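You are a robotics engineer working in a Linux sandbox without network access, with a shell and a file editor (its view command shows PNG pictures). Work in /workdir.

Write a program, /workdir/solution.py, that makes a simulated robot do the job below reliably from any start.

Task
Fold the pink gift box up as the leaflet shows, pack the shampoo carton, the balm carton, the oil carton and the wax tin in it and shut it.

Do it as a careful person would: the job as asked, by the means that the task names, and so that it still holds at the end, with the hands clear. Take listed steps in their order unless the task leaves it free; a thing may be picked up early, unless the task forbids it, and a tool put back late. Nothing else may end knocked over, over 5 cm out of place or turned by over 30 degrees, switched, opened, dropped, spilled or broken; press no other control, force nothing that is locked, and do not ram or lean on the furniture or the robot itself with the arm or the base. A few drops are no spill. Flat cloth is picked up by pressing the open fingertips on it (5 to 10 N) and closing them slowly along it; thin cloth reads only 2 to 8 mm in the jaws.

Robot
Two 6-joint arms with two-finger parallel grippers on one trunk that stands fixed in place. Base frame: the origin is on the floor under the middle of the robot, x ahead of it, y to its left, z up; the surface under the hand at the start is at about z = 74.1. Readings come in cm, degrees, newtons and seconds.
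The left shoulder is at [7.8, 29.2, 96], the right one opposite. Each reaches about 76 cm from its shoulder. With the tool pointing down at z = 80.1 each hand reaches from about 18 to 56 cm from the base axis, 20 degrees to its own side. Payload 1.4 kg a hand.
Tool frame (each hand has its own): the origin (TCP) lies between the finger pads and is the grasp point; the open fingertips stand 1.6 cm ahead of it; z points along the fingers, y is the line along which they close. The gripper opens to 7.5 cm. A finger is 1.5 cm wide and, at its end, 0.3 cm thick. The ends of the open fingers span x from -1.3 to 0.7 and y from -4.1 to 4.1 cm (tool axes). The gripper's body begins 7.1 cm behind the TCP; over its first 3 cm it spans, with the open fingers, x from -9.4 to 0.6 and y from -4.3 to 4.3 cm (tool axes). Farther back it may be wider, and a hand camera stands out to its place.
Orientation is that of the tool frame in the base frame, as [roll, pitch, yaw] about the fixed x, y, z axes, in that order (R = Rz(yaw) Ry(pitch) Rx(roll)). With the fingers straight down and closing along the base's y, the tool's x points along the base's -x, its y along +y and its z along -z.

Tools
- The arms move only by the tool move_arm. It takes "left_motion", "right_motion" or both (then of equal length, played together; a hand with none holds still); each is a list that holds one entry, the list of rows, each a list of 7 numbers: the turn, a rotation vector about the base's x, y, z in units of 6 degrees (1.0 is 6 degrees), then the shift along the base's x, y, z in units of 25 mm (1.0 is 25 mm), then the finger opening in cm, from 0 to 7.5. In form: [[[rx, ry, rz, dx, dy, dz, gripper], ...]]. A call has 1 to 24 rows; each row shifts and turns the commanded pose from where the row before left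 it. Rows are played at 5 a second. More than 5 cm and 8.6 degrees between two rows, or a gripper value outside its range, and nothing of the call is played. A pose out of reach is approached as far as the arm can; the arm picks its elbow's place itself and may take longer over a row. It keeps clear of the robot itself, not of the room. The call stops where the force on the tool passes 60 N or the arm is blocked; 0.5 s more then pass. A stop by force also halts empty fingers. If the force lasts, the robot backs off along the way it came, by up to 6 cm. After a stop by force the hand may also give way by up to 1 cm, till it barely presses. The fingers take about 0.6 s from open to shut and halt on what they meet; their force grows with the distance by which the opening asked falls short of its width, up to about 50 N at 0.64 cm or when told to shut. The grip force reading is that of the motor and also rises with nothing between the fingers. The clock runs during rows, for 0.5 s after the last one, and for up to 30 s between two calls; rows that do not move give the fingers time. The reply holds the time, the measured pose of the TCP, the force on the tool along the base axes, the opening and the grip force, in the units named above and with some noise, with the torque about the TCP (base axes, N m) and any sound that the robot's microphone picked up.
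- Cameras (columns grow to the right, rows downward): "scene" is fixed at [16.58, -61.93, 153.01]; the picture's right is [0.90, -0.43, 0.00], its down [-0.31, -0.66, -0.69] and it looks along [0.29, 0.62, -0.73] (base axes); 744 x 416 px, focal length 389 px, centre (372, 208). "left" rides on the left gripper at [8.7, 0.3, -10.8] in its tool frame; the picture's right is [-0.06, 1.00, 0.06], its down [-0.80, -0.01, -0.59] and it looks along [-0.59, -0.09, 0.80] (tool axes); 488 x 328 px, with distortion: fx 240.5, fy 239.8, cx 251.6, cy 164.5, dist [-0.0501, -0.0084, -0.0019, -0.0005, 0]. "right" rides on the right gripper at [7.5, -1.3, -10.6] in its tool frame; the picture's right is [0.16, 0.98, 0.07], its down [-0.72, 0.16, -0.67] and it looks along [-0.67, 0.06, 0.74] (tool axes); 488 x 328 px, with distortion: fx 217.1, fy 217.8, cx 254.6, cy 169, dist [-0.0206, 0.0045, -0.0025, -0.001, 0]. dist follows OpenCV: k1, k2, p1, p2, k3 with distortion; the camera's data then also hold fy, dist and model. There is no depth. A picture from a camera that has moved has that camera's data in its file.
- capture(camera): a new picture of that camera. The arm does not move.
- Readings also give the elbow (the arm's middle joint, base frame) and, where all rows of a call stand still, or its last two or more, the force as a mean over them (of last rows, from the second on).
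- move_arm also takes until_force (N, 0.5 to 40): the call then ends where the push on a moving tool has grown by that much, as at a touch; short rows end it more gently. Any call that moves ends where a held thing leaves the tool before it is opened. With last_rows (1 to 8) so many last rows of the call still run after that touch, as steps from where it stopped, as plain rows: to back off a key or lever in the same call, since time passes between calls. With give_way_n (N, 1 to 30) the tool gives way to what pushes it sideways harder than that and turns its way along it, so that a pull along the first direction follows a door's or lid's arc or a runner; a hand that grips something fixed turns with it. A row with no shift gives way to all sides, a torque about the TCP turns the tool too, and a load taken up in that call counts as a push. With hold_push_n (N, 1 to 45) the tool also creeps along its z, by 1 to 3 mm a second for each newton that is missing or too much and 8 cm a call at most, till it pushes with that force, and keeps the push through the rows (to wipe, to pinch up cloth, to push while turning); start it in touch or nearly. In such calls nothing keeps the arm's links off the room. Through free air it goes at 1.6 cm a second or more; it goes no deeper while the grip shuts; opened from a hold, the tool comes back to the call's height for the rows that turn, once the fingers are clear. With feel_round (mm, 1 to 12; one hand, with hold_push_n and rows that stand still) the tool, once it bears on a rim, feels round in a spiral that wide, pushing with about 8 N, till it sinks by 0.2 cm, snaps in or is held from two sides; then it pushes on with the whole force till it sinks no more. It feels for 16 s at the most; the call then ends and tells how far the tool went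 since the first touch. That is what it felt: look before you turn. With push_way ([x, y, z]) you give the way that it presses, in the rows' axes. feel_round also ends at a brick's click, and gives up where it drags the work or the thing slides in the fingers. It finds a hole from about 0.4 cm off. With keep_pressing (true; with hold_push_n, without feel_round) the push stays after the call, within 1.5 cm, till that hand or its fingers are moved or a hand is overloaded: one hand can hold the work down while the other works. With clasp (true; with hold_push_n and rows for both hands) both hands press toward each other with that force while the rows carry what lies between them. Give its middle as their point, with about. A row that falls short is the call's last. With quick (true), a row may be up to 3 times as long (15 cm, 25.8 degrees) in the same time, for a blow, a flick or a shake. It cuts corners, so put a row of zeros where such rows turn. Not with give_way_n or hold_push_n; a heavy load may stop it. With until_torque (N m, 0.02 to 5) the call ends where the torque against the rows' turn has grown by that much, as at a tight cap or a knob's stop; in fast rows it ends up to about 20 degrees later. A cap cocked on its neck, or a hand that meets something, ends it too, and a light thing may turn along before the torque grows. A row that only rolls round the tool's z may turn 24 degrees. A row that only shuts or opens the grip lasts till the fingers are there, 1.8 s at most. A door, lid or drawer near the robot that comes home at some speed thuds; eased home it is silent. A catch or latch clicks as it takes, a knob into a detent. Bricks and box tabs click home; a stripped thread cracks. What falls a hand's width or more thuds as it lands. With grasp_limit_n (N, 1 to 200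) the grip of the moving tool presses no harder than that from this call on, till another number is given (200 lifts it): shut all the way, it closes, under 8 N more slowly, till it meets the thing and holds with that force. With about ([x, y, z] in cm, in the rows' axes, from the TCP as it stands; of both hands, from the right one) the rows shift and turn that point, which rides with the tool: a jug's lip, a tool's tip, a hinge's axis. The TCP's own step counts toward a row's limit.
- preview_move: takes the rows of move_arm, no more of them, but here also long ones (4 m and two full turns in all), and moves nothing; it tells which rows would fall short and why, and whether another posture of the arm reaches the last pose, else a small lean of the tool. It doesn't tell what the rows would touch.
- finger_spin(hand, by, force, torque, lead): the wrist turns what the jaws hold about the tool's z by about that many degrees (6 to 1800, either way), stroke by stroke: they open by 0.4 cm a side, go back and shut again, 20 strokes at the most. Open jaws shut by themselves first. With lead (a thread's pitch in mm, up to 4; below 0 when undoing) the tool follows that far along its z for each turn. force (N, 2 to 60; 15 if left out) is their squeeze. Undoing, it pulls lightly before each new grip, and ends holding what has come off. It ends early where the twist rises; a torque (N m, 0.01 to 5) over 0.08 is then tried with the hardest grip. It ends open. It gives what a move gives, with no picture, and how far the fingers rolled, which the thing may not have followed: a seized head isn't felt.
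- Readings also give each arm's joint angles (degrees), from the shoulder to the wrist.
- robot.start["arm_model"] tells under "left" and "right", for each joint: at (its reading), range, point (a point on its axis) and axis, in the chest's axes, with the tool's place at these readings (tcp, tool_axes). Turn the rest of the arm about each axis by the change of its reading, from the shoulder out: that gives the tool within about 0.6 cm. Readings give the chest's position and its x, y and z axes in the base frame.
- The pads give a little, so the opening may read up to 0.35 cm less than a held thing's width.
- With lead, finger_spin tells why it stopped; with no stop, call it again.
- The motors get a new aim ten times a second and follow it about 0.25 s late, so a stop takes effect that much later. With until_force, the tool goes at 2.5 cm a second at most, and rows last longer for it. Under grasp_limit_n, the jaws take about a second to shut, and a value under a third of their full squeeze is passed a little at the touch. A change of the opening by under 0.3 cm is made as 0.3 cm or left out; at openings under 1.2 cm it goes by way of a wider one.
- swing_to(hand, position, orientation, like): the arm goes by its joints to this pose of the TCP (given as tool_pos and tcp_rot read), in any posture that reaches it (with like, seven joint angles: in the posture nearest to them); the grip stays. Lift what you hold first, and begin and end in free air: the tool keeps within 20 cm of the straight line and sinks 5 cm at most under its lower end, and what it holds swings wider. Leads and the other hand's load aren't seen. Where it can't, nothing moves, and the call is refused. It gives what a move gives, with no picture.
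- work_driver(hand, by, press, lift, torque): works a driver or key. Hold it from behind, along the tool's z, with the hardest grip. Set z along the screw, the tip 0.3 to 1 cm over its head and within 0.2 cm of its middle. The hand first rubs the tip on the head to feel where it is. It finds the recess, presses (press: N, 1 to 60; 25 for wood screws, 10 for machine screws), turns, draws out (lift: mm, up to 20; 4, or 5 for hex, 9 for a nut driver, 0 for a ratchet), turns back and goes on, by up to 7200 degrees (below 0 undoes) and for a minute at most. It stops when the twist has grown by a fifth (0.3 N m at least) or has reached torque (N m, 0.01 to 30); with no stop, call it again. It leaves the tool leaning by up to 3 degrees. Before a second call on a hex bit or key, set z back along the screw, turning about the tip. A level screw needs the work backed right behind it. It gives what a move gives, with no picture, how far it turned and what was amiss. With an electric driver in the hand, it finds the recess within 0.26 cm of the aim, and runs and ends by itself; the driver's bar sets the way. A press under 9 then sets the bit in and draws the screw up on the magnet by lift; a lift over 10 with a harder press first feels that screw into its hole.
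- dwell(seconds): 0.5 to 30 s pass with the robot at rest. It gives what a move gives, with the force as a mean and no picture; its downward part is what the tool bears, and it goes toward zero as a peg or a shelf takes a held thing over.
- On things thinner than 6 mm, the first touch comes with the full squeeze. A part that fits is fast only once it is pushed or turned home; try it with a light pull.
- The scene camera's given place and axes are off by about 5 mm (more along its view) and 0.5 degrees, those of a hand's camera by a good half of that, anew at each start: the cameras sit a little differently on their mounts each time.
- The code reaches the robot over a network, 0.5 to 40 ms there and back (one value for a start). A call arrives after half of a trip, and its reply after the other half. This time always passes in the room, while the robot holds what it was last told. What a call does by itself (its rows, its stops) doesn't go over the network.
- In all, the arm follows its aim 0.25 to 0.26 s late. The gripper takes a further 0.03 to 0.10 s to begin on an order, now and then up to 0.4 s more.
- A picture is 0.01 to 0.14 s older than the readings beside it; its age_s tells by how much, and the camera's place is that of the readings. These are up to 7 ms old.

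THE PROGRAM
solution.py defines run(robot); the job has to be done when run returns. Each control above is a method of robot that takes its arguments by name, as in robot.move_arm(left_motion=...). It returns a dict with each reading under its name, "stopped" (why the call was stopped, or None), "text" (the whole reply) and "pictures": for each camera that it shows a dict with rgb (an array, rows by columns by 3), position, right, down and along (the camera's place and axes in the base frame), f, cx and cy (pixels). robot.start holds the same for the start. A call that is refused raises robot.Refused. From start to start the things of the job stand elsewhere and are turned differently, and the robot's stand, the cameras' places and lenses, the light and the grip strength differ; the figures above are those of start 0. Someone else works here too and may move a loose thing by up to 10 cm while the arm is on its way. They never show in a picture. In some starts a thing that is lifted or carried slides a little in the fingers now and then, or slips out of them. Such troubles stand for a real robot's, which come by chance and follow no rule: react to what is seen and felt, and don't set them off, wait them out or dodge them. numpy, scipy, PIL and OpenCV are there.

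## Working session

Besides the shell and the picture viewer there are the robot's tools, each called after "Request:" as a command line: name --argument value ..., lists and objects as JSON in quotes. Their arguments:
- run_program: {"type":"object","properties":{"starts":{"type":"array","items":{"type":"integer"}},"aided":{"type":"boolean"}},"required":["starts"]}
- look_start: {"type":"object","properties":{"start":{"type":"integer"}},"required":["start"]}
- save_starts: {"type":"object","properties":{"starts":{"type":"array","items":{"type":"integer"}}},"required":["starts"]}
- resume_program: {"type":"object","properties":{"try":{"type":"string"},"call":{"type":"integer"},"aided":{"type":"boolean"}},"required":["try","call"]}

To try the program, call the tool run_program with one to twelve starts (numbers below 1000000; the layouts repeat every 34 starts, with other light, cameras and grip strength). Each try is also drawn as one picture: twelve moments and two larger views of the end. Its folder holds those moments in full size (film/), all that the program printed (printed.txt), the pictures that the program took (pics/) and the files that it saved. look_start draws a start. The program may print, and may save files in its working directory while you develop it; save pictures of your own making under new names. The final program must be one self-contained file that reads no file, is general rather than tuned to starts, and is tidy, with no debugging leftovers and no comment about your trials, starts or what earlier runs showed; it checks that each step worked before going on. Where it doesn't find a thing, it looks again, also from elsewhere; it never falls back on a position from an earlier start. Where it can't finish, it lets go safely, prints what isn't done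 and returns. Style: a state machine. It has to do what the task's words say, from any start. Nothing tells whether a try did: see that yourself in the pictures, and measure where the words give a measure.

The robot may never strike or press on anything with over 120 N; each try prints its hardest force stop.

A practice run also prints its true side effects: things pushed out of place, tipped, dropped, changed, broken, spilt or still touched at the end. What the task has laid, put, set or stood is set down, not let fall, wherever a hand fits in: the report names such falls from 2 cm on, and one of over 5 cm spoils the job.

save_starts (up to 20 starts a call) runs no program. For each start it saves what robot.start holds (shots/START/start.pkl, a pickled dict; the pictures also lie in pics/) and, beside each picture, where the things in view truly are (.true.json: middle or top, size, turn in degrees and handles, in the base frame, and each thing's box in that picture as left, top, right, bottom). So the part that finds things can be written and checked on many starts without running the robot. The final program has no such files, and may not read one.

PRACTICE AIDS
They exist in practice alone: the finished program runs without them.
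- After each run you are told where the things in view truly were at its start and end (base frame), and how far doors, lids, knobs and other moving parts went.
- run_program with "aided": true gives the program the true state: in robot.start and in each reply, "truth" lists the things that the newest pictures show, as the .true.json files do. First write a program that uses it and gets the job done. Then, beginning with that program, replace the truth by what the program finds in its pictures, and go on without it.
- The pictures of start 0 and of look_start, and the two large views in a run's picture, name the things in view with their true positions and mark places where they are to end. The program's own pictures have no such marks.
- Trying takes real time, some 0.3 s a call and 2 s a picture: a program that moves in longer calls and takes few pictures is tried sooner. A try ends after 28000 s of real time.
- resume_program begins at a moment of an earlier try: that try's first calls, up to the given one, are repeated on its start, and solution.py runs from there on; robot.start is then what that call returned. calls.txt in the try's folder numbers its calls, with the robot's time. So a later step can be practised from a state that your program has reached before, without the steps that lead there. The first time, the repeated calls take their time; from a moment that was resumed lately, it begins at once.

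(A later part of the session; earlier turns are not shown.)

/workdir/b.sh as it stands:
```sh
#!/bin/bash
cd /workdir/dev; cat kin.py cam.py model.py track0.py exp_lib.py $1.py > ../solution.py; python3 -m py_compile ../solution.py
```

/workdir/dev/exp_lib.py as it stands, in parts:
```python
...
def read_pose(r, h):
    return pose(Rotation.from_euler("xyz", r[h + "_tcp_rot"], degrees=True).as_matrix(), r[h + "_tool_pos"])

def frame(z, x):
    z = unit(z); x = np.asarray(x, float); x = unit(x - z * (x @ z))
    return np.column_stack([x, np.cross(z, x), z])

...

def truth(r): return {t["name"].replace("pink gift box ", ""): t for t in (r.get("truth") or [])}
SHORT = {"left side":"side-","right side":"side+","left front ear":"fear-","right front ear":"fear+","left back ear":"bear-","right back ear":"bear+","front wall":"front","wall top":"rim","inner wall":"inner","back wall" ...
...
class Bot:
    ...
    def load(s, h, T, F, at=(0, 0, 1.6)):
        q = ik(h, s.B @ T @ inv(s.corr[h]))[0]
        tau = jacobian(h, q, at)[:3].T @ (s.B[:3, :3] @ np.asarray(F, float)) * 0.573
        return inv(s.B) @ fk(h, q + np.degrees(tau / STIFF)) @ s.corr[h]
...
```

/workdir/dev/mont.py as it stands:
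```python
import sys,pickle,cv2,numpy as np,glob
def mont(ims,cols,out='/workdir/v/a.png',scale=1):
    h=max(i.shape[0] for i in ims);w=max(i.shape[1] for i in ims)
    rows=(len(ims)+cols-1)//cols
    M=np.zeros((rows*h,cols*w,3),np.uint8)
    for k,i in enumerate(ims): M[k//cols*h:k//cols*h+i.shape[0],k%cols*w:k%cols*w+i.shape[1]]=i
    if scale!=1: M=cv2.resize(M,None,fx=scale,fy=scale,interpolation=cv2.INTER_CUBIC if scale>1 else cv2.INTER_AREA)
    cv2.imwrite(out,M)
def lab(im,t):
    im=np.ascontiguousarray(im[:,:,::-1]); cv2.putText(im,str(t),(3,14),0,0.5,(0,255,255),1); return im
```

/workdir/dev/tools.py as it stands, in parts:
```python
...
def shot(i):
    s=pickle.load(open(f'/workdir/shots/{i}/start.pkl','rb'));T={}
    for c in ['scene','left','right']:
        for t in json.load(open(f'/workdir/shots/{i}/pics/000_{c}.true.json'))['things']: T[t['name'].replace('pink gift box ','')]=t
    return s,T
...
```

View /workdir/v/a.png

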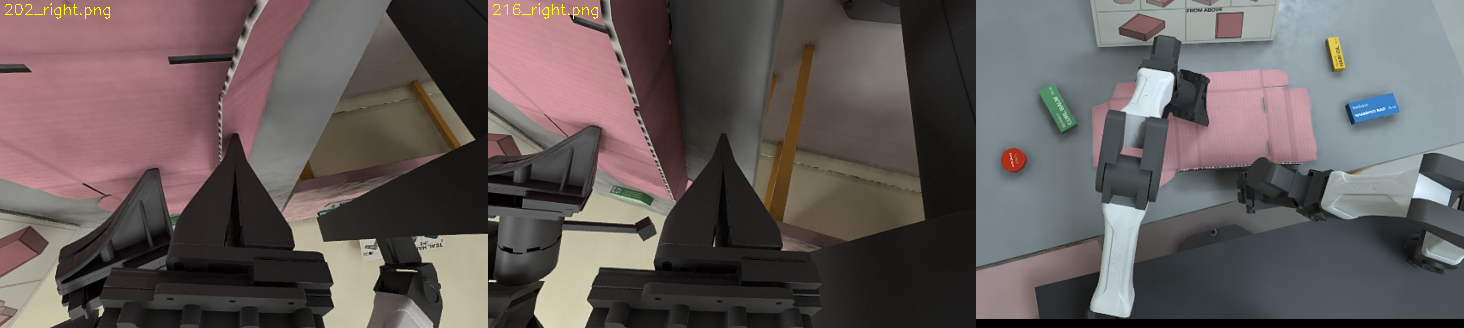

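```bash
mkdir -p /workdir/src; cd /workdir/src; cat > a_geom.py <<'E'
"""Fold the pink gift box as its leaflet shows, pack the four goods in it and shut it.

Lengths are in cm, angles in degrees, forces in newtons.
"""
import itertools
from collections import namedtuple

import cv2
import numpy as np
from scipy.spatial.transform import Rotation

# ---------------------------------------------------------------- geometry

EX, EY, EZ = np.eye(3)
RAD = np.pi / 180
DOWN = np.diag([-1.0, 1.0, -1.0])


def sin(deg):
    return np.sin(np.radians(deg))


def cos(deg):
    return np.cos(np.radians(deg))


def heading(v):
    return np.degrees(np.arctan2(v[1], v[0]))


def wrap(deg, period=360):
    return (deg + period / 2) % period - period / 2


def norm(v):
    return np.linalg.norm(v, axis=-1)


def unit(v):
    return np.asarray(v, float) / norm(v)


def rot(axis, deg):
    """Turn about a unit axis; an array of angles gives an array of matrices."""
    x, y, z = axis
    K = np.array([[0, -z, y], [z, 0, -x], [-y, x, 0]], float)
    deg = np.asarray(deg, float)[..., None, None]
    return np.eye(3) + sin(deg) * K + (1 - cos(deg)) * (K @ K)


def rotvec(R):
    return np.degrees(Rotation.from_matrix(R).as_rotvec())


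def pose(R=np.eye(3), p=(0, 0, 0)):
    T = np.zeros(R.shape[:-2] + (4, 4))
    T[..., :3, :3], T[..., :3, 3], T[..., 3, 3] = R, p, 1
    return T


def nudge(six):
    return pose(cv2.Rodrigues(np.radians(six[3:]))[0], six[:3])


def inv(T):
    return pose(T[:3, :3].T, -T[:3, :3].T @ T[:3, 3])


def apply(T, points):
    return np.asarray(points, float) @ T[:3, :3].T + T[:3, 3]


def block_distance(points, T, low, high):
    p = apply(inv(T), points)
    out = np.maximum(low - p, p - high)
    return norm(np.maximum(out, 0)) + np.minimum(out.max(-1), 0)


# ---------------------------------------------------------------- the arms

HANDS = ("left", "right")
SIDE = {"left": 1, "right": -1}
OTHER = {"left": "right", "right": "left"}
JOINT_LOW = np.array([-148.0, -88.0, 28.0, -88.0, 2.0, -118.0])
JOINT_HIGH = np.array([173.0, 118.0, 175.0, 88.0, 178.0, 118.0])
STIFFNESS = np.array([80.0, 80.0, 80.0, 10.0, 10.0, 10.0]) * RAD   # N m for each degree
STICTION = np.array([0.12, 0.38, 0.28, 0.22, 0.2, 0.22])           # how far a joint trails its command
GEAR_GIVE = 0.12                                                   # unread give, as a share of the read one
WIDE = 7.5


def frames(hand, q):
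    """Poses of the six joints and the tool; q may hold many postures."""
    s, q = SIDE[hand], np.asarray(q, float)
    links = ((-s * EZ, 0, (6, 30 * s, 96)), (EY, 0, (2, 0, 0)), (EY, 90, (0, 0, 26.4)),
             (EY, 90, (24.5, 0, 6)), (s * EX, 90, (0, 0, -7.4)), (s * EZ, 0, (0, 0, 0)))
    chain = [np.eye(4)]
    for j, (axis, zero, offset) in enumerate(links):
        chain.append(chain[-1] @ pose(rot(axis, q[..., j] - zero), offset))
    return np.stack(chain[1:] + [chain[-1] @ pose(DOWN, (-4.4, 0, -16.63))], -3)


def fk(hand, q):
    return frames(hand, q)[..., 6, :, :]


def joint_axes(hand, q):
    """Each joint's axis and a point on it."""
    s, F = SIDE[hand], frames(hand, q)[:6]
    return np.einsum("nij,nj->ni", F[:, :3, :3], [-s * EZ, EY, EY, EY, s * EX, s * EZ]), F[:, :3, 3]


def ik(hand, T):
    s = SIDE[hand]
    wrist = apply(T, (-4.4, 0, -16.63)) - (6, 30 * s, 96)
    M = rot(EZ, -heading(wrist)) @ T[:3, :3] @ DOWN
    pitch = heading((M[2, 2], M[0, 2]))
    roll = np.degrees(np.arcsin(np.clip(-M[1, 2], -1, 1)))
    out, up = norm(wrist[:2]) - 2 + 7.4 * sin(pitch), wrist[2] + 7.4 * cos(pitch)
    a, b = 26.4, np.hypot(24.5, 6)
    stretch = (out * out + up * up - a * a - b * b) / (2 * a * b)
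    bend = np.degrees(np.arccos(np.clip(stretch, -1, 1))) - 60 * max(stretch - 1, 0)
    shoulder = heading((up, out)) - heading((a + b * cos(bend), b * sin(bend)))
    elbow = bend + heading((24.5, 6))
    return np.array([-s * heading(wrist), shoulder, elbow, 180 + pitch - shoulder - elbow,
                     90 + s * roll, s * heading((M[1, 1], M[1, 0]))])


def joint_margin(q):
    return np.minimum(q - JOINT_LOW, JOINT_HIGH - q).min(-1)


def arm_balls():
    """Balls that cover an arm: frame, place in it, radius, which finger carries it, and whether it is a finger's blade."""
    balls = []
    for k in (1, -1):
        balls += [(6, x, k * y, z, r, k, 1) for x, y, z, r in (
            (-0.1, 0.1, 1.1, 0.5), (-0.5, 0.3, 0, 0.9), (-0.5, 0.5, -1.5, 1.0), (-2.2, 0.4, -1.6, 0.9),
            (-0.9, 1.1, -3.3, 1.4), (-3.4, 1.0, -3.6, 1.4))]
        balls += [(6, x, k * 2, -6.6, 1.7, k, 0) for x in (-1.1, -4.4, -7.8)]
        balls += [(6, x, k * 2.4, -8, 2.1, 0, 0) for x in (-1.6, -7.2)]
    balls += [(6, x, 0, z, r, 0, 0) for x, z, r in (
        (-1, -6.8, 1.4), (-7.8, -6.8, 1.4), (-4.4, -11.5, 3.2), (-4.4, -16.6, 3.5),
        (2.5, -13, 1.0), (6, -13, 1.0), (9.3, -12.2, 2.0))]
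    balls += [(3, -4, 0, -7.4, 3.3, 0, 0), (3, -3, 0, -3.5, 3, 0, 0), (3, 0, 0, 0, 4, 0, 0)]
    balls += [(2, x, 0, 6, 3.5, 0, 0) for x in (4, 9, 14, 19)] + [(2, 0, 0, 0, 4.5, 0, 0)]
    return np.array(balls, float)


BALLS = arm_balls()
RADII, BLADE = BALLS[:, 4], BALLS[:, 6] > 0


def ball_places(hand, q, grip):
    local = np.column_stack([BALLS[:, 1], BALLS[:, 2] + BALLS[:, 5] * grip / 2, BALLS[:, 3], np.ones(len(BALLS))])
    return np.einsum("...nij,nj->...ni", frames(hand, q)[..., BALLS[:, 0].astype(int), :3, :], local)


def pad(across=0.0):
    """A fingertip's corner on the camera's side, so far from the middle along the closing line."""
    return np.array([0.4, across, 1.6])


def tool_at(R, place, point=pad()):
    """The tool pose that brings this point of the tool to that place."""
    return pose(R, np.asarray(place, float) - R @ point)


def blade_corners(finger, grip):
    """Corners of the last 3 cm of a finger (1 or -1)."""
    return np.array([(x, finger * (grip / 2 + y), z) for x, y, z in (
        (0.45, 0, 1.6), (0.45, 0.26, 1.6), (-0.6, 0, 1.6), (-0.6, 0.26, 1.6),
        (0.45, 0, -1.4), (0.45, 1.15, -1.4), (-3.2, 0, -1.4), (-3.2, 0.5, -1.4))])
E
cat > b_blank.py <<'E'


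# ---------------------------------------------------------------- the blank
# Its own frame has the origin on the table under the floor's middle, and y toward the lid.

BOARD = 0.29
MID = BOARD / 2
HALF_X, HALF_Y, WALL = 9.16, 8.16, 4.72
Panel = namedtuple("Panel", "parent crease axis outline")


def blank_panels():
    def whole(half):
        return half + [(-x, y) for x, y in half[::-1]]

    panels = {
        "floor": (None, (0, 0), EX, whole([(HALF_X, -HALF_Y), (HALF_X, HALF_Y)])),
        "front": ("floor", (0, -HALF_Y), -EX, whole([(HALF_X, -12.88), (HALF_X, -HALF_Y)])),
        "rim": ("front", (0, -12.88), -EX, whole([(8.68, -13.54), (8.68, -12.88)])),
        "inner": ("rim", (0, -13.54), -EX, whole([(3.4, -17.95), (3.4, -18.18), (6.75, -18.18), (6.75, -17.95),
                                                  (8.68, -17.95), (8.68, -13.54)])),
        "back": ("floor", (0, HALF_Y), EX, whole([(HALF_X, HALF_Y), (HALF_X, 12.87)])),
        "lid": ("back", (0, 12.87), EX, whole([(8.7, 12.87), (8.7, 28.16)])),
        "flap": ("lid", (0, 28.16), EX, whole([(8.2, 28.16), (7.0, 32.0)])),
    }
    for s, tag in ((1, "+"), (-1, "-")):
        for name, parent, crease, axis, outline in (
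            ("side", "floor", (HALF_X, 0), -s * EY, [(HALF_X, -7.82), (13.9, -7.82), (13.9, 7.82), (HALF_X, 7.82)]),
            ("front ear", "side" + tag, (11.5, -7.82), -EX,
             [(9.36, -13.66), (12.55, -13.66), (13.72, -11.7), (13.72, -7.82), (9.36, -7.82)]),
            ("back ear", "side" + tag, (11.5, 7.82), EX,
             [(9.36, 7.82), (13.72, 7.82), (13.72, 11.3), (12.55, 13.1), (9.36, 13.1)]),
            ("wing", "lid", (8.7, 21.8), -s * EY,
             [(8.7, 13.5), (9.7, 13.85), (10.9, 15.0), (11.8, 16.3), (12.5, 17.7), (12.5, 26.0), (8.7, 27.45)]),
        ):
            panels[name + tag] = (parent, (s * crease[0], crease[1]), axis, [(s * x, y) for x, y in outline][::s])
    return {name: Panel(parent, np.array([*crease, MID]), axis, np.array(outline, float))
            for name, (parent, crease, axis, outline) in panels.items()}


PANELS = blank_panels()
NAMES = list(PANELS)
SLOTS = [np.array([(x, -7.78), (x, -7.26), (x + 3.65, -7.26), (x + 3.65, -7.78)]) for x in (-6.9, 3.25)]


def lineage(name):
    return [name] + lineage(PANELS[name].parent) if name else []


CARRIES = np.array([[a in lineage(b) for b in NAMES] for a in NAMES])


def cell(xy):
    return np.clip(np.rint((xy + (16, 20)) * 20), 0, (639, 1079)).astype(np.int32)


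def blank_map():
    """Raster of the flat blank: each cell holds its panel's number, or -1."""
    raster = np.full((1080, 640), -1, np.int32)
    for i, name in enumerate(NAMES):
        cv2.fillPoly(raster, [cell(PANELS[name].outline)], i)
    return cv2.fillPoly(raster, [cell(slot) for slot in SLOTS], -1)


BLANK_MAP = blank_map()


def panel_at(xy):
    ij = cell(xy)
    return BLANK_MAP[ij[..., 1], ij[..., 0]]


def edge_samples(step=0.6):
    """Points along all panel edges: panel number, place, outward direction, and whether the edge is a cut one."""
    rows = []
    for i, name in enumerate(NAMES):
        for loop in [PANELS[name].outline] + (SLOTS if name == "floor" else []):
            for a, b in zip(loop, np.roll(loop, -1, 0)):
                n, out = int(round(norm(b - a) / step)), unit(b - a)[::-1] * (1, -1)
                for k in range(n):
                    p = a + (b - a) * (k + 0.5) / n
                    rows.append((i, *p, MID, *out, 0, panel_at(p + 0.09 * out) < 0))
    rows = np.array(rows)
    return rows[:, 0].astype(int), rows[:, 1:4], rows[:, 4:7], rows[:, 7] > 0


EDGE_PANEL, EDGE_PLACE, EDGE_OUT, EDGE_CUT = edge_samples()


def folded(box, angles):
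    """Pose of each panel, from flat coordinates to the base frame."""
    poses = {}
    for name, (parent, crease, axis, _) in PANELS.items():
        R = rot(axis, angles.get(name, 0.0))
        poses[name] = poses[parent] @ pose(R, crease - R @ crease) if parent else box
    return poses


def crease_frame(name):
    """In flat coordinates: the origin is under the crease, x points out along the flat panel, z up."""
    _, crease, axis, _ = PANELS[name]
    return pose(np.column_stack([np.cross(EZ, axis), -axis, EZ]), crease * (1, 1, 0))


def panel_blocks(poses):
    return [(T, np.append(PANELS[name].outline.min(0), 0), np.append(PANELS[name].outline.max(0), BOARD))
            for name, T in poses.items()]


def first_hit(poses, eye, targets):
    """For rays from the eye through the targets: how far along the first panel is met (1 at the target)."""
    T = np.array([poses[name] for name in NAMES])
    start = np.einsum("pji,pj->pi", T[:, :3, :3], eye - T[:, :3, 3])[:, None]
    way = (targets - eye) @ T[:, :3, :3]
    face = MID + MID * np.sign(start[..., 2] - MID)
    t = (face - start[..., 2]) / np.where(abs(way[..., 2]) < 1e-6, 1e-6, way[..., 2])
    hit = (t > 0) & (panel_at(start[..., :2] + t[..., None] * way[..., :2]) >= 0)
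    return np.where(hit, t, np.inf).min(0)
E
cat > c_view.py <<'E'


# ---------------------------------------------------------------- pictures

def sample(image, px):
    px = np.asarray(px, np.float32)
    return cv2.remap(image, px[..., 0], px[..., 1], cv2.INTER_LINEAR, borderMode=cv2.BORDER_REPLICATE)


class View:
    """One picture with its lens. T is the camera's pose as given; World.eye corrects it."""

    def __init__(self, camera, picture):
        self.camera = camera
        self.rgb = cv2.GaussianBlur(np.asarray(picture["rgb"], np.float32), (0, 0), 0.7)
        self.size = np.array(self.rgb.shape[1::-1])
        u, _, vt = np.linalg.svd(np.column_stack([picture["right"], picture["down"], picture["along"]]))
        self.T = pose(u @ vt, picture["position"])
        self.f = np.array([picture["f"], picture.get("fy") or picture["f"]], float)
        self.centre = np.array([picture["cx"], picture["cy"]], float) - 0.5
        self.dist = np.zeros(5) if picture.get("dist") is None else np.asarray(picture["dist"], float)
        red, green, blue = cv2.split(self.rgb)
        self.pink = red - green - np.maximum(0, green - blue)
        self.bright = self.rgb.max(2)
        self.free = np.ones(self.pink.shape, np.uint8)
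        self.read = self.bend = None

    def lens(self, P):
        """Pixels of points given in the camera's axes."""
        z = np.maximum(P[..., 2], 0.5)
        x, y = P[..., 0] / z, P[..., 1] / z
        k1, k2, p1, p2, k3 = self.dist
        r = np.minimum(x * x + y * y, 2.6)
        gain = 1 + r * (k1 + r * (k2 + r * k3))
        a, b = np.clip(x, -1.6, 1.6), np.clip(y, -1.6, 1.6)
        u = x * gain + 2 * p1 * a * b + p2 * (r + 2 * a * a)
        v = y * gain + p1 * (r + 2 * b * b) + 2 * p2 * a * b
        return np.stack([u, v], -1) * self.f + self.centre

    def project(self, eye, points):
        return self.lens(apply(inv(eye), points))

    def shows(self, px):
        """Whether these pixels lie in the picture with no arm in front."""
        ij = np.clip(np.rint(px), 0, self.size - 1).astype(int)
        return ((px > 3) & (px < self.size - 4)).all(-1) & (self.free[ij[..., 1], ij[..., 0]] > 0)

    def hide_balls(self, eye, places, radii):
        ring = rot(EZ, np.arange(0, 360, 45))[:, :, 0]
        for p, r in zip(apply(inv(eye), places), radii):
            if p[2] > r:
                across = unit(np.cross(EY, p))
                self.hide(self.lens(p + r * ring[:, :2] @ [across, np.cross(unit(p), across)]))

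    def hide(self, px):
        cv2.fillConvexPoly(self.free, cv2.convexHull(np.clip(px, -3000, 3000).astype(np.int32)), 0)


Edges = namedtuple("Edges", "panel place px normal length")


def visible_edges(view, eye, poses):
    """The edge samples at which this view should show pink giving way to something else."""
    T = np.array([poses[name] for name in NAMES])[EDGE_PANEL]
    R, origin = T[:, :3, :3], eye[:3, 3]
    middle = np.einsum("nij,nj->ni", R, EDGE_PLACE) + T[:, :3, 3]
    out = np.einsum("nij,nj->ni", R, EDGE_OUT)
    facing = ((origin - middle) * R[:, :, 2]).sum(1) / norm(origin - middle)
    face = R[:, :, 2] * np.sign(facing)[:, None]
    place = middle + MID * face
    px = view.project(eye, place)
    along = view.project(eye, place + 0.6 * np.cross(face, out)) - px
    length = norm(along) + 1e-6
    normal = along[:, ::-1] * (-1, 1) / length[:, None]
    depth = apply(inv(eye), place)[:, 2]
    k = np.flatnonzero((depth > 3) & (abs(facing) > 0.12) & view.shows(px))
    k = k[(1 - first_hit(poses, origin, place[k])) * depth[k] < 0.3]
    beyond = place[k] + (2.5 * depth[k] / view.f[0])[:, None] * normal[k] @ eye[:3, :2].T
    cut_width = ((view.project(eye, place[k] - BOARD * face[k]) - px[k]) * normal[k]).sum(1)
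    k = k[np.isinf(first_hit(poses, origin, beyond)) | (EDGE_CUT[k] & (cut_width > 1.4))]
    return Edges(EDGE_PANEL[k], place[k], px[k], normal[k], length[k])


def find_edges(view, edges, reach):
    """How far along each normal the nearest drop in pink lies (pixels), and whether there is one."""
    far = int(2 * np.max(reach)) + 4
    steps = np.arange(-far, far + 1)
    lines = edges.px[:, None] + steps[None, :, None] * edges.normal[:, None]
    pink = sample(view.pink, lines)
    level = max(np.percentile(pink.max(1), 65), 15)
    pink = np.minimum(pink, 1.3 * level) / level
    drop = pink[:, :-2] - pink[:, 2:]
    score = drop * view.shows(lines[:, 1:-1]) * np.exp(-0.5 * (steps[1:-1] / (np.reshape(reach, (-1, 1)) + 1)) ** 2)
    score[:, 1:-1] *= (drop[:, 1:-1] >= drop[:, 2:]) & (drop[:, 1:-1] >= drop[:, :-2]) & (drop[:, 1:-1] > 0.17)
    i, j = np.arange(len(drop)), score[:, 2:-2].argmax(1) + 2
    a, b, c = drop[i, j - 1], drop[i, j], drop[i, j + 1]
    return steps[j + 1] + np.clip(0.5 * (c - a) / np.maximum(2 * b - a - c, 1e-3), -0.5, 0.5), score[i, j] > 0
E
cat > d_world.py <<'E'


# ---------------------------------------------------------------- what is known

class World:
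    """A Kalman filter over the box's pose, its crease angles, and the errors of the arms and cameras."""

    BOX = np.arange(4)                                  # x, y, table height, yaw
    CREASE = {name: 3 + i for i, name in enumerate(NAMES) if i}
    OFFSET = {"left": np.arange(18, 24), "right": np.arange(24, 30)}
    PLAY = {"left": np.arange(30, 36), "right": np.arange(36, 42)}
    MOUNT = {"left": np.arange(42, 48), "right": np.arange(48, 54), "scene": np.arange(54, 60)}
    PLAY_SD = np.array([0.2, 0.2, 0.22, 0.3, 0.3, 0.25])

    def __init__(self, mounts):
        self.mounts = mounts
        self.x = np.zeros(60)
        self.x[2] = 74.0
        sd = np.full(60, 0.1)
        sd[self.BOX] = 2, 2, 0.9, 4
        sd[self.MOUNT["scene"]] = 0.5, 0.5, 0.9, 0.5, 0.5, 0.5
        for hand in HANDS:
            sd[self.OFFSET[hand]] = 1.0, 1.3, 1.8, 2.8, 2.2, 2.5
            sd[self.PLAY[hand]] = self.PLAY_SD
            sd[self.MOUNT[hand]] = 0.25, 0.25, 0.4, 0.3, 0.3, 0.3
        self.P = np.diag(sd ** 2)
        self.goods = {}

    def box(self, x=None):
        x = self.x if x is None else x
        return pose(rot(EZ, x[3]), x[:3])

    def angle(self, name):
        return self.x[self.CREASE[name]]

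    def poses(self, x=None, changes=()):
        x = self.x if x is None else x
        return folded(self.box(x), {**{name: x[i] for name, i in self.CREASE.items()}, **dict(changes)})

    def joint_error(self, hand, q, x=None):
        """By how much the unloaded joints truly differ from their readings."""
        x = self.x if x is None else x
        error = x[self.OFFSET[hand]] + x[self.PLAY[hand]]
        error[3] -= 0.9 * sin(q[1] + q[2] + q[3] - 180)
        return error

    def eye(self, view, x=None):
        x = self.x if x is None else x
        T = view.T
        if view.camera in HANDS:
            q = view.read + view.bend + self.joint_error(view.camera, view.read, x)
            T = fk(view.camera, q) @ self.mounts[view.camera]
        return T @ nudge(x[self.MOUNT[view.camera]])

    def expect(self, name, angle, sd):
        i = self.CREASE[name]
        self.x[i], self.P[i, :], self.P[:, i] = angle, 0, 0
        self.P[i, i] = sd ** 2

    def loosen_box(self, shift, turn):
        self.P[[0, 1, 3], [0, 1, 3]] += shift ** 2, shift ** 2, turn ** 2

    def arm_moved(self, hand, degrees):
        i, keep = self.PLAY[hand], 0.95 * np.exp(-degrees / 40)
        self.x[i] *= keep
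        self.P[i, :] *= keep
        self.P[:, i] *= keep
        self.P[i, i] += (1 - keep ** 2) * self.PLAY_SD ** 2

    def measure(self, J, miss, sd):
        gain = self.P @ J.T @ np.linalg.inv(J @ self.P @ J.T + np.eye(len(J)) * sd ** 2)
        self.x = self.x + gain @ miss
        self.P = self.P - gain @ J @ self.P

    def sight_fingers(self, view, grip):
        """Corrects a hand camera's mount by where its picture shows the two fingertips."""
        i, J, miss = self.MOUNT[view.camera], [], []
        for finger in (1, -1):
            def corners(six):
                return view.project(self.mounts[view.camera] @ nudge(six), blade_corners(finger, grip))
            px = corners(self.x[i])
            origin = np.rint(px[0]).astype(int) - (14, 8)
            shape = np.full((28 * 8, 29 * 8), 255, np.uint8)
            cv2.fillConvexPoly(shape, cv2.convexHull(np.rint((px - origin) * 8 + 3.5).astype(np.int32)), 0)
            shape = cv2.GaussianBlur(cv2.resize(shape, (29, 28), interpolation=cv2.INTER_AREA), (0, 0), 1)
            window = view.bright[origin[1] - 16:origin[1] + 44, origin[0] - 16:origin[0] + 45]
            match = cv2.matchTemplate(np.minimum(window, np.percentile(window, 60)), shape.astype(np.float32),
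                                      cv2.TM_CCOEFF_NORMED)
            _, best, _, at = cv2.minMaxLoc(cv2.resize(match, None, fx=5, fy=5, interpolation=cv2.INTER_CUBIC))
            if best < 0.9:
                return False
            rows = np.zeros((2, len(self.x)))
            rows[:, i] = np.transpose([(corners(self.x[i] + 0.01 * u)[0] - px[0]) / 0.01 for u in np.eye(6)])
            J.append(rows)
            miss.append((np.array(at) - 2) / 5 - 16)
        self.measure(np.vstack(J), np.concatenate(miss), 0.6)
        return True

    def edge_jacobian(self, view, x, eye, poses, edges):
        """How each edge sample moves along its normal with each unknown."""
        local = apply(inv(eye), edges.place)
        grad_local = np.stack([((view.lens(local + 0.01 * u) - edges.px) * edges.normal).sum(1) / 0.01
                               for u in np.eye(3)], 1)
        grad = grad_local @ eye[:3, :3].T

        def turned(axes, points):
            return RAD * (np.cross(edges.place, grad) @ axes.T - grad @ np.cross(axes, points).T)

        J = np.zeros((len(grad), len(x)))
        J[:, :3] = grad
        axes = np.array([EZ] + [poses[name][:3, :3] @ PANELS[name].axis for name in NAMES[1:]])
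        points = np.array([apply(poses[name], PANELS[name].crease) for name in NAMES])
        J[:, 3:18] = turned(axes, points) * CARRIES[:, edges.panel].T
        J[:, self.MOUNT[view.camera]] = -np.hstack([grad_local, RAD * np.cross(local, grad_local)])
        if view.camera in HANDS:
            arm = -turned(*joint_axes(view.camera, view.read + self.joint_error(view.camera, view.read, x)))
            J[:, self.OFFSET[view.camera]] = J[:, self.PLAY[view.camera]] = arm
        return J

    def fit(self, views, start):
        """The estimate and its covariance that best match the edges in these views, beginning at start."""
        x, prior = start.copy(), np.linalg.inv(self.P)
        H = prior
        for share in (1, 0.65, 0.4, 0.25, 0.14, 0.07, 0, 0):
            poses, parts = self.poses(x), []
            for view in views:
                eye = self.eye(view, x)
                edges = visible_edges(view, eye, poses)
                if len(edges.px) < 8:
                    continue
                J = self.edge_jacobian(view, x, eye, poses, edges)
                reach = np.maximum(1.5, share * np.minimum(1.5 * np.sqrt(((J @ self.P) * J).sum(1)), 24))
                miss, found = find_edges(view, edges, reach)
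                parts.append((J, miss, reach, found * np.minimum(edges.length / 12, 0.7)))
            if not parts:
                break
            J, miss, reach, weight = map(np.concatenate, zip(*parts))
            step = np.zeros(len(x))
            for narrow in (1, 0.7, 0.5):
                w = weight / (1 + ((miss - J @ step) / (narrow * reach + 0.5)) ** 2) ** 2
                w /= np.maximum(1, 0.3 * reach) ** 2
                H = prior + J.T @ (J * w[:, None])
                step = np.linalg.solve(H, J.T @ (w * miss) - prior @ (x - start))
            x += step
        P = np.linalg.inv(H)
        return x, (P + P.T) / 2

    def support(self, views, x, slack=1.5):
        """For each panel: the length of its edges (pixels) that the views bear out, and the length they should."""
        poses, hit, due = self.poses(x), np.zeros(len(NAMES)), np.zeros(len(NAMES))
        for view in views:
            edges = visible_edges(view, self.eye(view, x), poses)
            if len(edges.px):
                miss, found = find_edges(view, edges, slack)
                hit += np.bincount(edges.panel, edges.length * found * np.exp(-0.5 * (miss / slack) ** 2), len(NAMES))
                due += np.bincount(edges.panel, edges.length, len(NAMES))
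        return hit, due
E
cd /workdir; cat > dev/t2.py <<'E'
import sys,json,pickle,glob,time,os
sys.path.insert(0,'/workdir/dev')
from mont import mont,lab
for _f in sorted(glob.glob('/workdir/src/[a-z]_*.py')): exec(compile(open(_f).read(),_f,'exec'))
np.set_printoptions(precision=2,suppress=True,linewidth=200)
def shot(i):
    s=pickle.load(open(f'/workdir/shots/{i}/start.pkl','rb'));T={}
    for c in ['scene','left','right']:
        for t in json.load(open(f'/workdir/shots/{i}/pics/000_{c}.true.json'))['things']: T[t['name'].replace('pink gift box ','')]=t
    return s,T
def rpose(r,h): return pose(Rotation.from_euler("xyz", r[h + "_tcp_rot"], degrees=True).as_matrix(), r[h + "_tool_pos"])
def draw(W,v,x=None,scale=1):
    im=v.rgb.astype(np.uint8).copy(); im[v.free==0]//=2
    im=cv2.resize(im,None,fx=scale,fy=scale,interpolation=cv2.INTER_CUBIC)
    e=visible_edges(v,W.eye(v,x),W.poses(x))
    if len(e.px):
        m,f=find_edges(v,e,1.5)
        for p,ok in zip(e.px,f&(abs(m)<1.5)): cv2.circle(im,tuple(np.rint((p+.5)*scale-.5).astype(int).tolist()),1,(0,255,0) if ok else (0,0,255),-1)
    return im
E
cat > /tmp/t.py <<'E'
exec(open('/workdir/dev/t2.py').read())
ims=[]
for f in sorted(glob.glob('runs/022*/cal.pkl')):
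    B,S=pickle.load(open(f,'rb'))
    s,_=shot(int(f.split('start')[1].split('/')[0]))
    W=World({h:inv(rpose(s,h))@View(h,s['pictures'][h]).T for h in HANDS}); W.x[:3]=B[:3,3];W.x[3]=heading(B[:,0])
    t=time.time();V=[];sup=[]
    for e in S:
        h=e['h'];v=View(h,e['pic']);v.read=ik(h,v.T@inv(W.mounts[h]));v.bend=np.zeros(6);g=e['last'][h+'_grip_width']
        own=(BALLS[:,0]==6)&(BALLS[:,1]<1)
        v.hide_balls(v.T,ball_places(h,v.read,g)[own],RADII[own]+0.5)
        W.arm_moved(h,60);W.x,W.P=W.fit([v],W.x);a,b=W.support([v],W.x);sup.append(a.sum()/b.sum());V.append((v,g))
    print(f,(time.time()-t)/len(S),np.percentile(sup,[0,10,50]),W.x[:4]-[*B[:3,3],heading(B[:,0])])
    for h in HANDS:
        print(h,W.x[W.MOUNT[h]],np.sqrt(np.diag(W.P))[W.MOUNT[h]][:3])
        r=[]
        for v,g in V:
            if v.camera==h and g>7:
                W2=World(W.mounts);W2.x[W.MOUNT[h][3:]]=W.x[W.MOUNT[h][3:]]
                if W2.sight_fingers(v,g): r.append(W2.x[W.MOUNT[h]][:3]-W.x[W.MOUNT[h]][:3]);vv=v
                else: print('no',end=' ')
        print('   fingers',len(r),np.mean(r,0),np.std(r,0))
        for k in(1,-1):
            px=vv.project(W.mounts[h]@nudge(W.x[W.MOUNT[h]]),blade_corners(k,7.49));o=px[0].astype(int)-(22,12)
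            im=cv2.resize(vv.rgb[o[1]:o[1]+60,o[0]:o[0]+45].astype(np.uint8),None,fx=5,fy=5,interpolation=cv2.INTER_CUBIC)
            cv2.polylines(im,[cv2.convexHull(((px-o+.5)*5).astype(np.int32))],True,(0,255,0));ims.append(lab(im,''))
mont(ims,6)
E
python3 /tmp/t.py
```

```text
runs/022_start14/cal.pkl 0.03031180121681907 [0.78 0.84 0.89] [-0.63 -1.53  0.01 -2.71]
left [ 0.04  0.11 -0.5  -0.09  0.04  0.01] [0.08 0.07 0.08]
   fingers 10 [ 0.03 -0.04  0.15] [0.01 0.01 0.03]
right [-0.31 -0.49  0.24 -0.05  0.13  0.21] [0.07 0.05 0.08]
   fingers 6 [ 0.01  0.28 -0.11] [0.   0.01 0.01]
runs/022_start17/cal.pkl 0.025888318365270443 [0.79 0.82 0.88] [-0.5  -0.57 -0.2  -1.38]
left [-0.19 -0.07  0.12  0.2   0.08  0.11] [0.08 0.06 0.07]
   fingers 7 [ 0.02 -0.    0.09] [0.01 0.03 0.03]
right [-0.18  0.1  -0.46  0.34  0.05  0.  ] [0.08 0.06 0.08]
no    fingers 2 [-0.    0.13  0.02] [0.   0.01 0.08]
runs/022_start5/cal.pkl 0.02663366902958263 [0.73 0.84 0.88] [-0.25 -0.02 -0.04 -0.04]
left [-0.02 -0.09 -0.07 -0.23 -0.1  -0.12] [0.07 0.06 0.08]
   fingers 5 [-0.05  0.11 -0.03] [0.01 0.01 0.04]
right [ 0.03  0.09 -0.45 -0.03  0.08  0.09] [0.08 0.06 0.07]
no    fingers 11 [-0.02 -0.09  0.23] [0.   0.01 0.02]
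```

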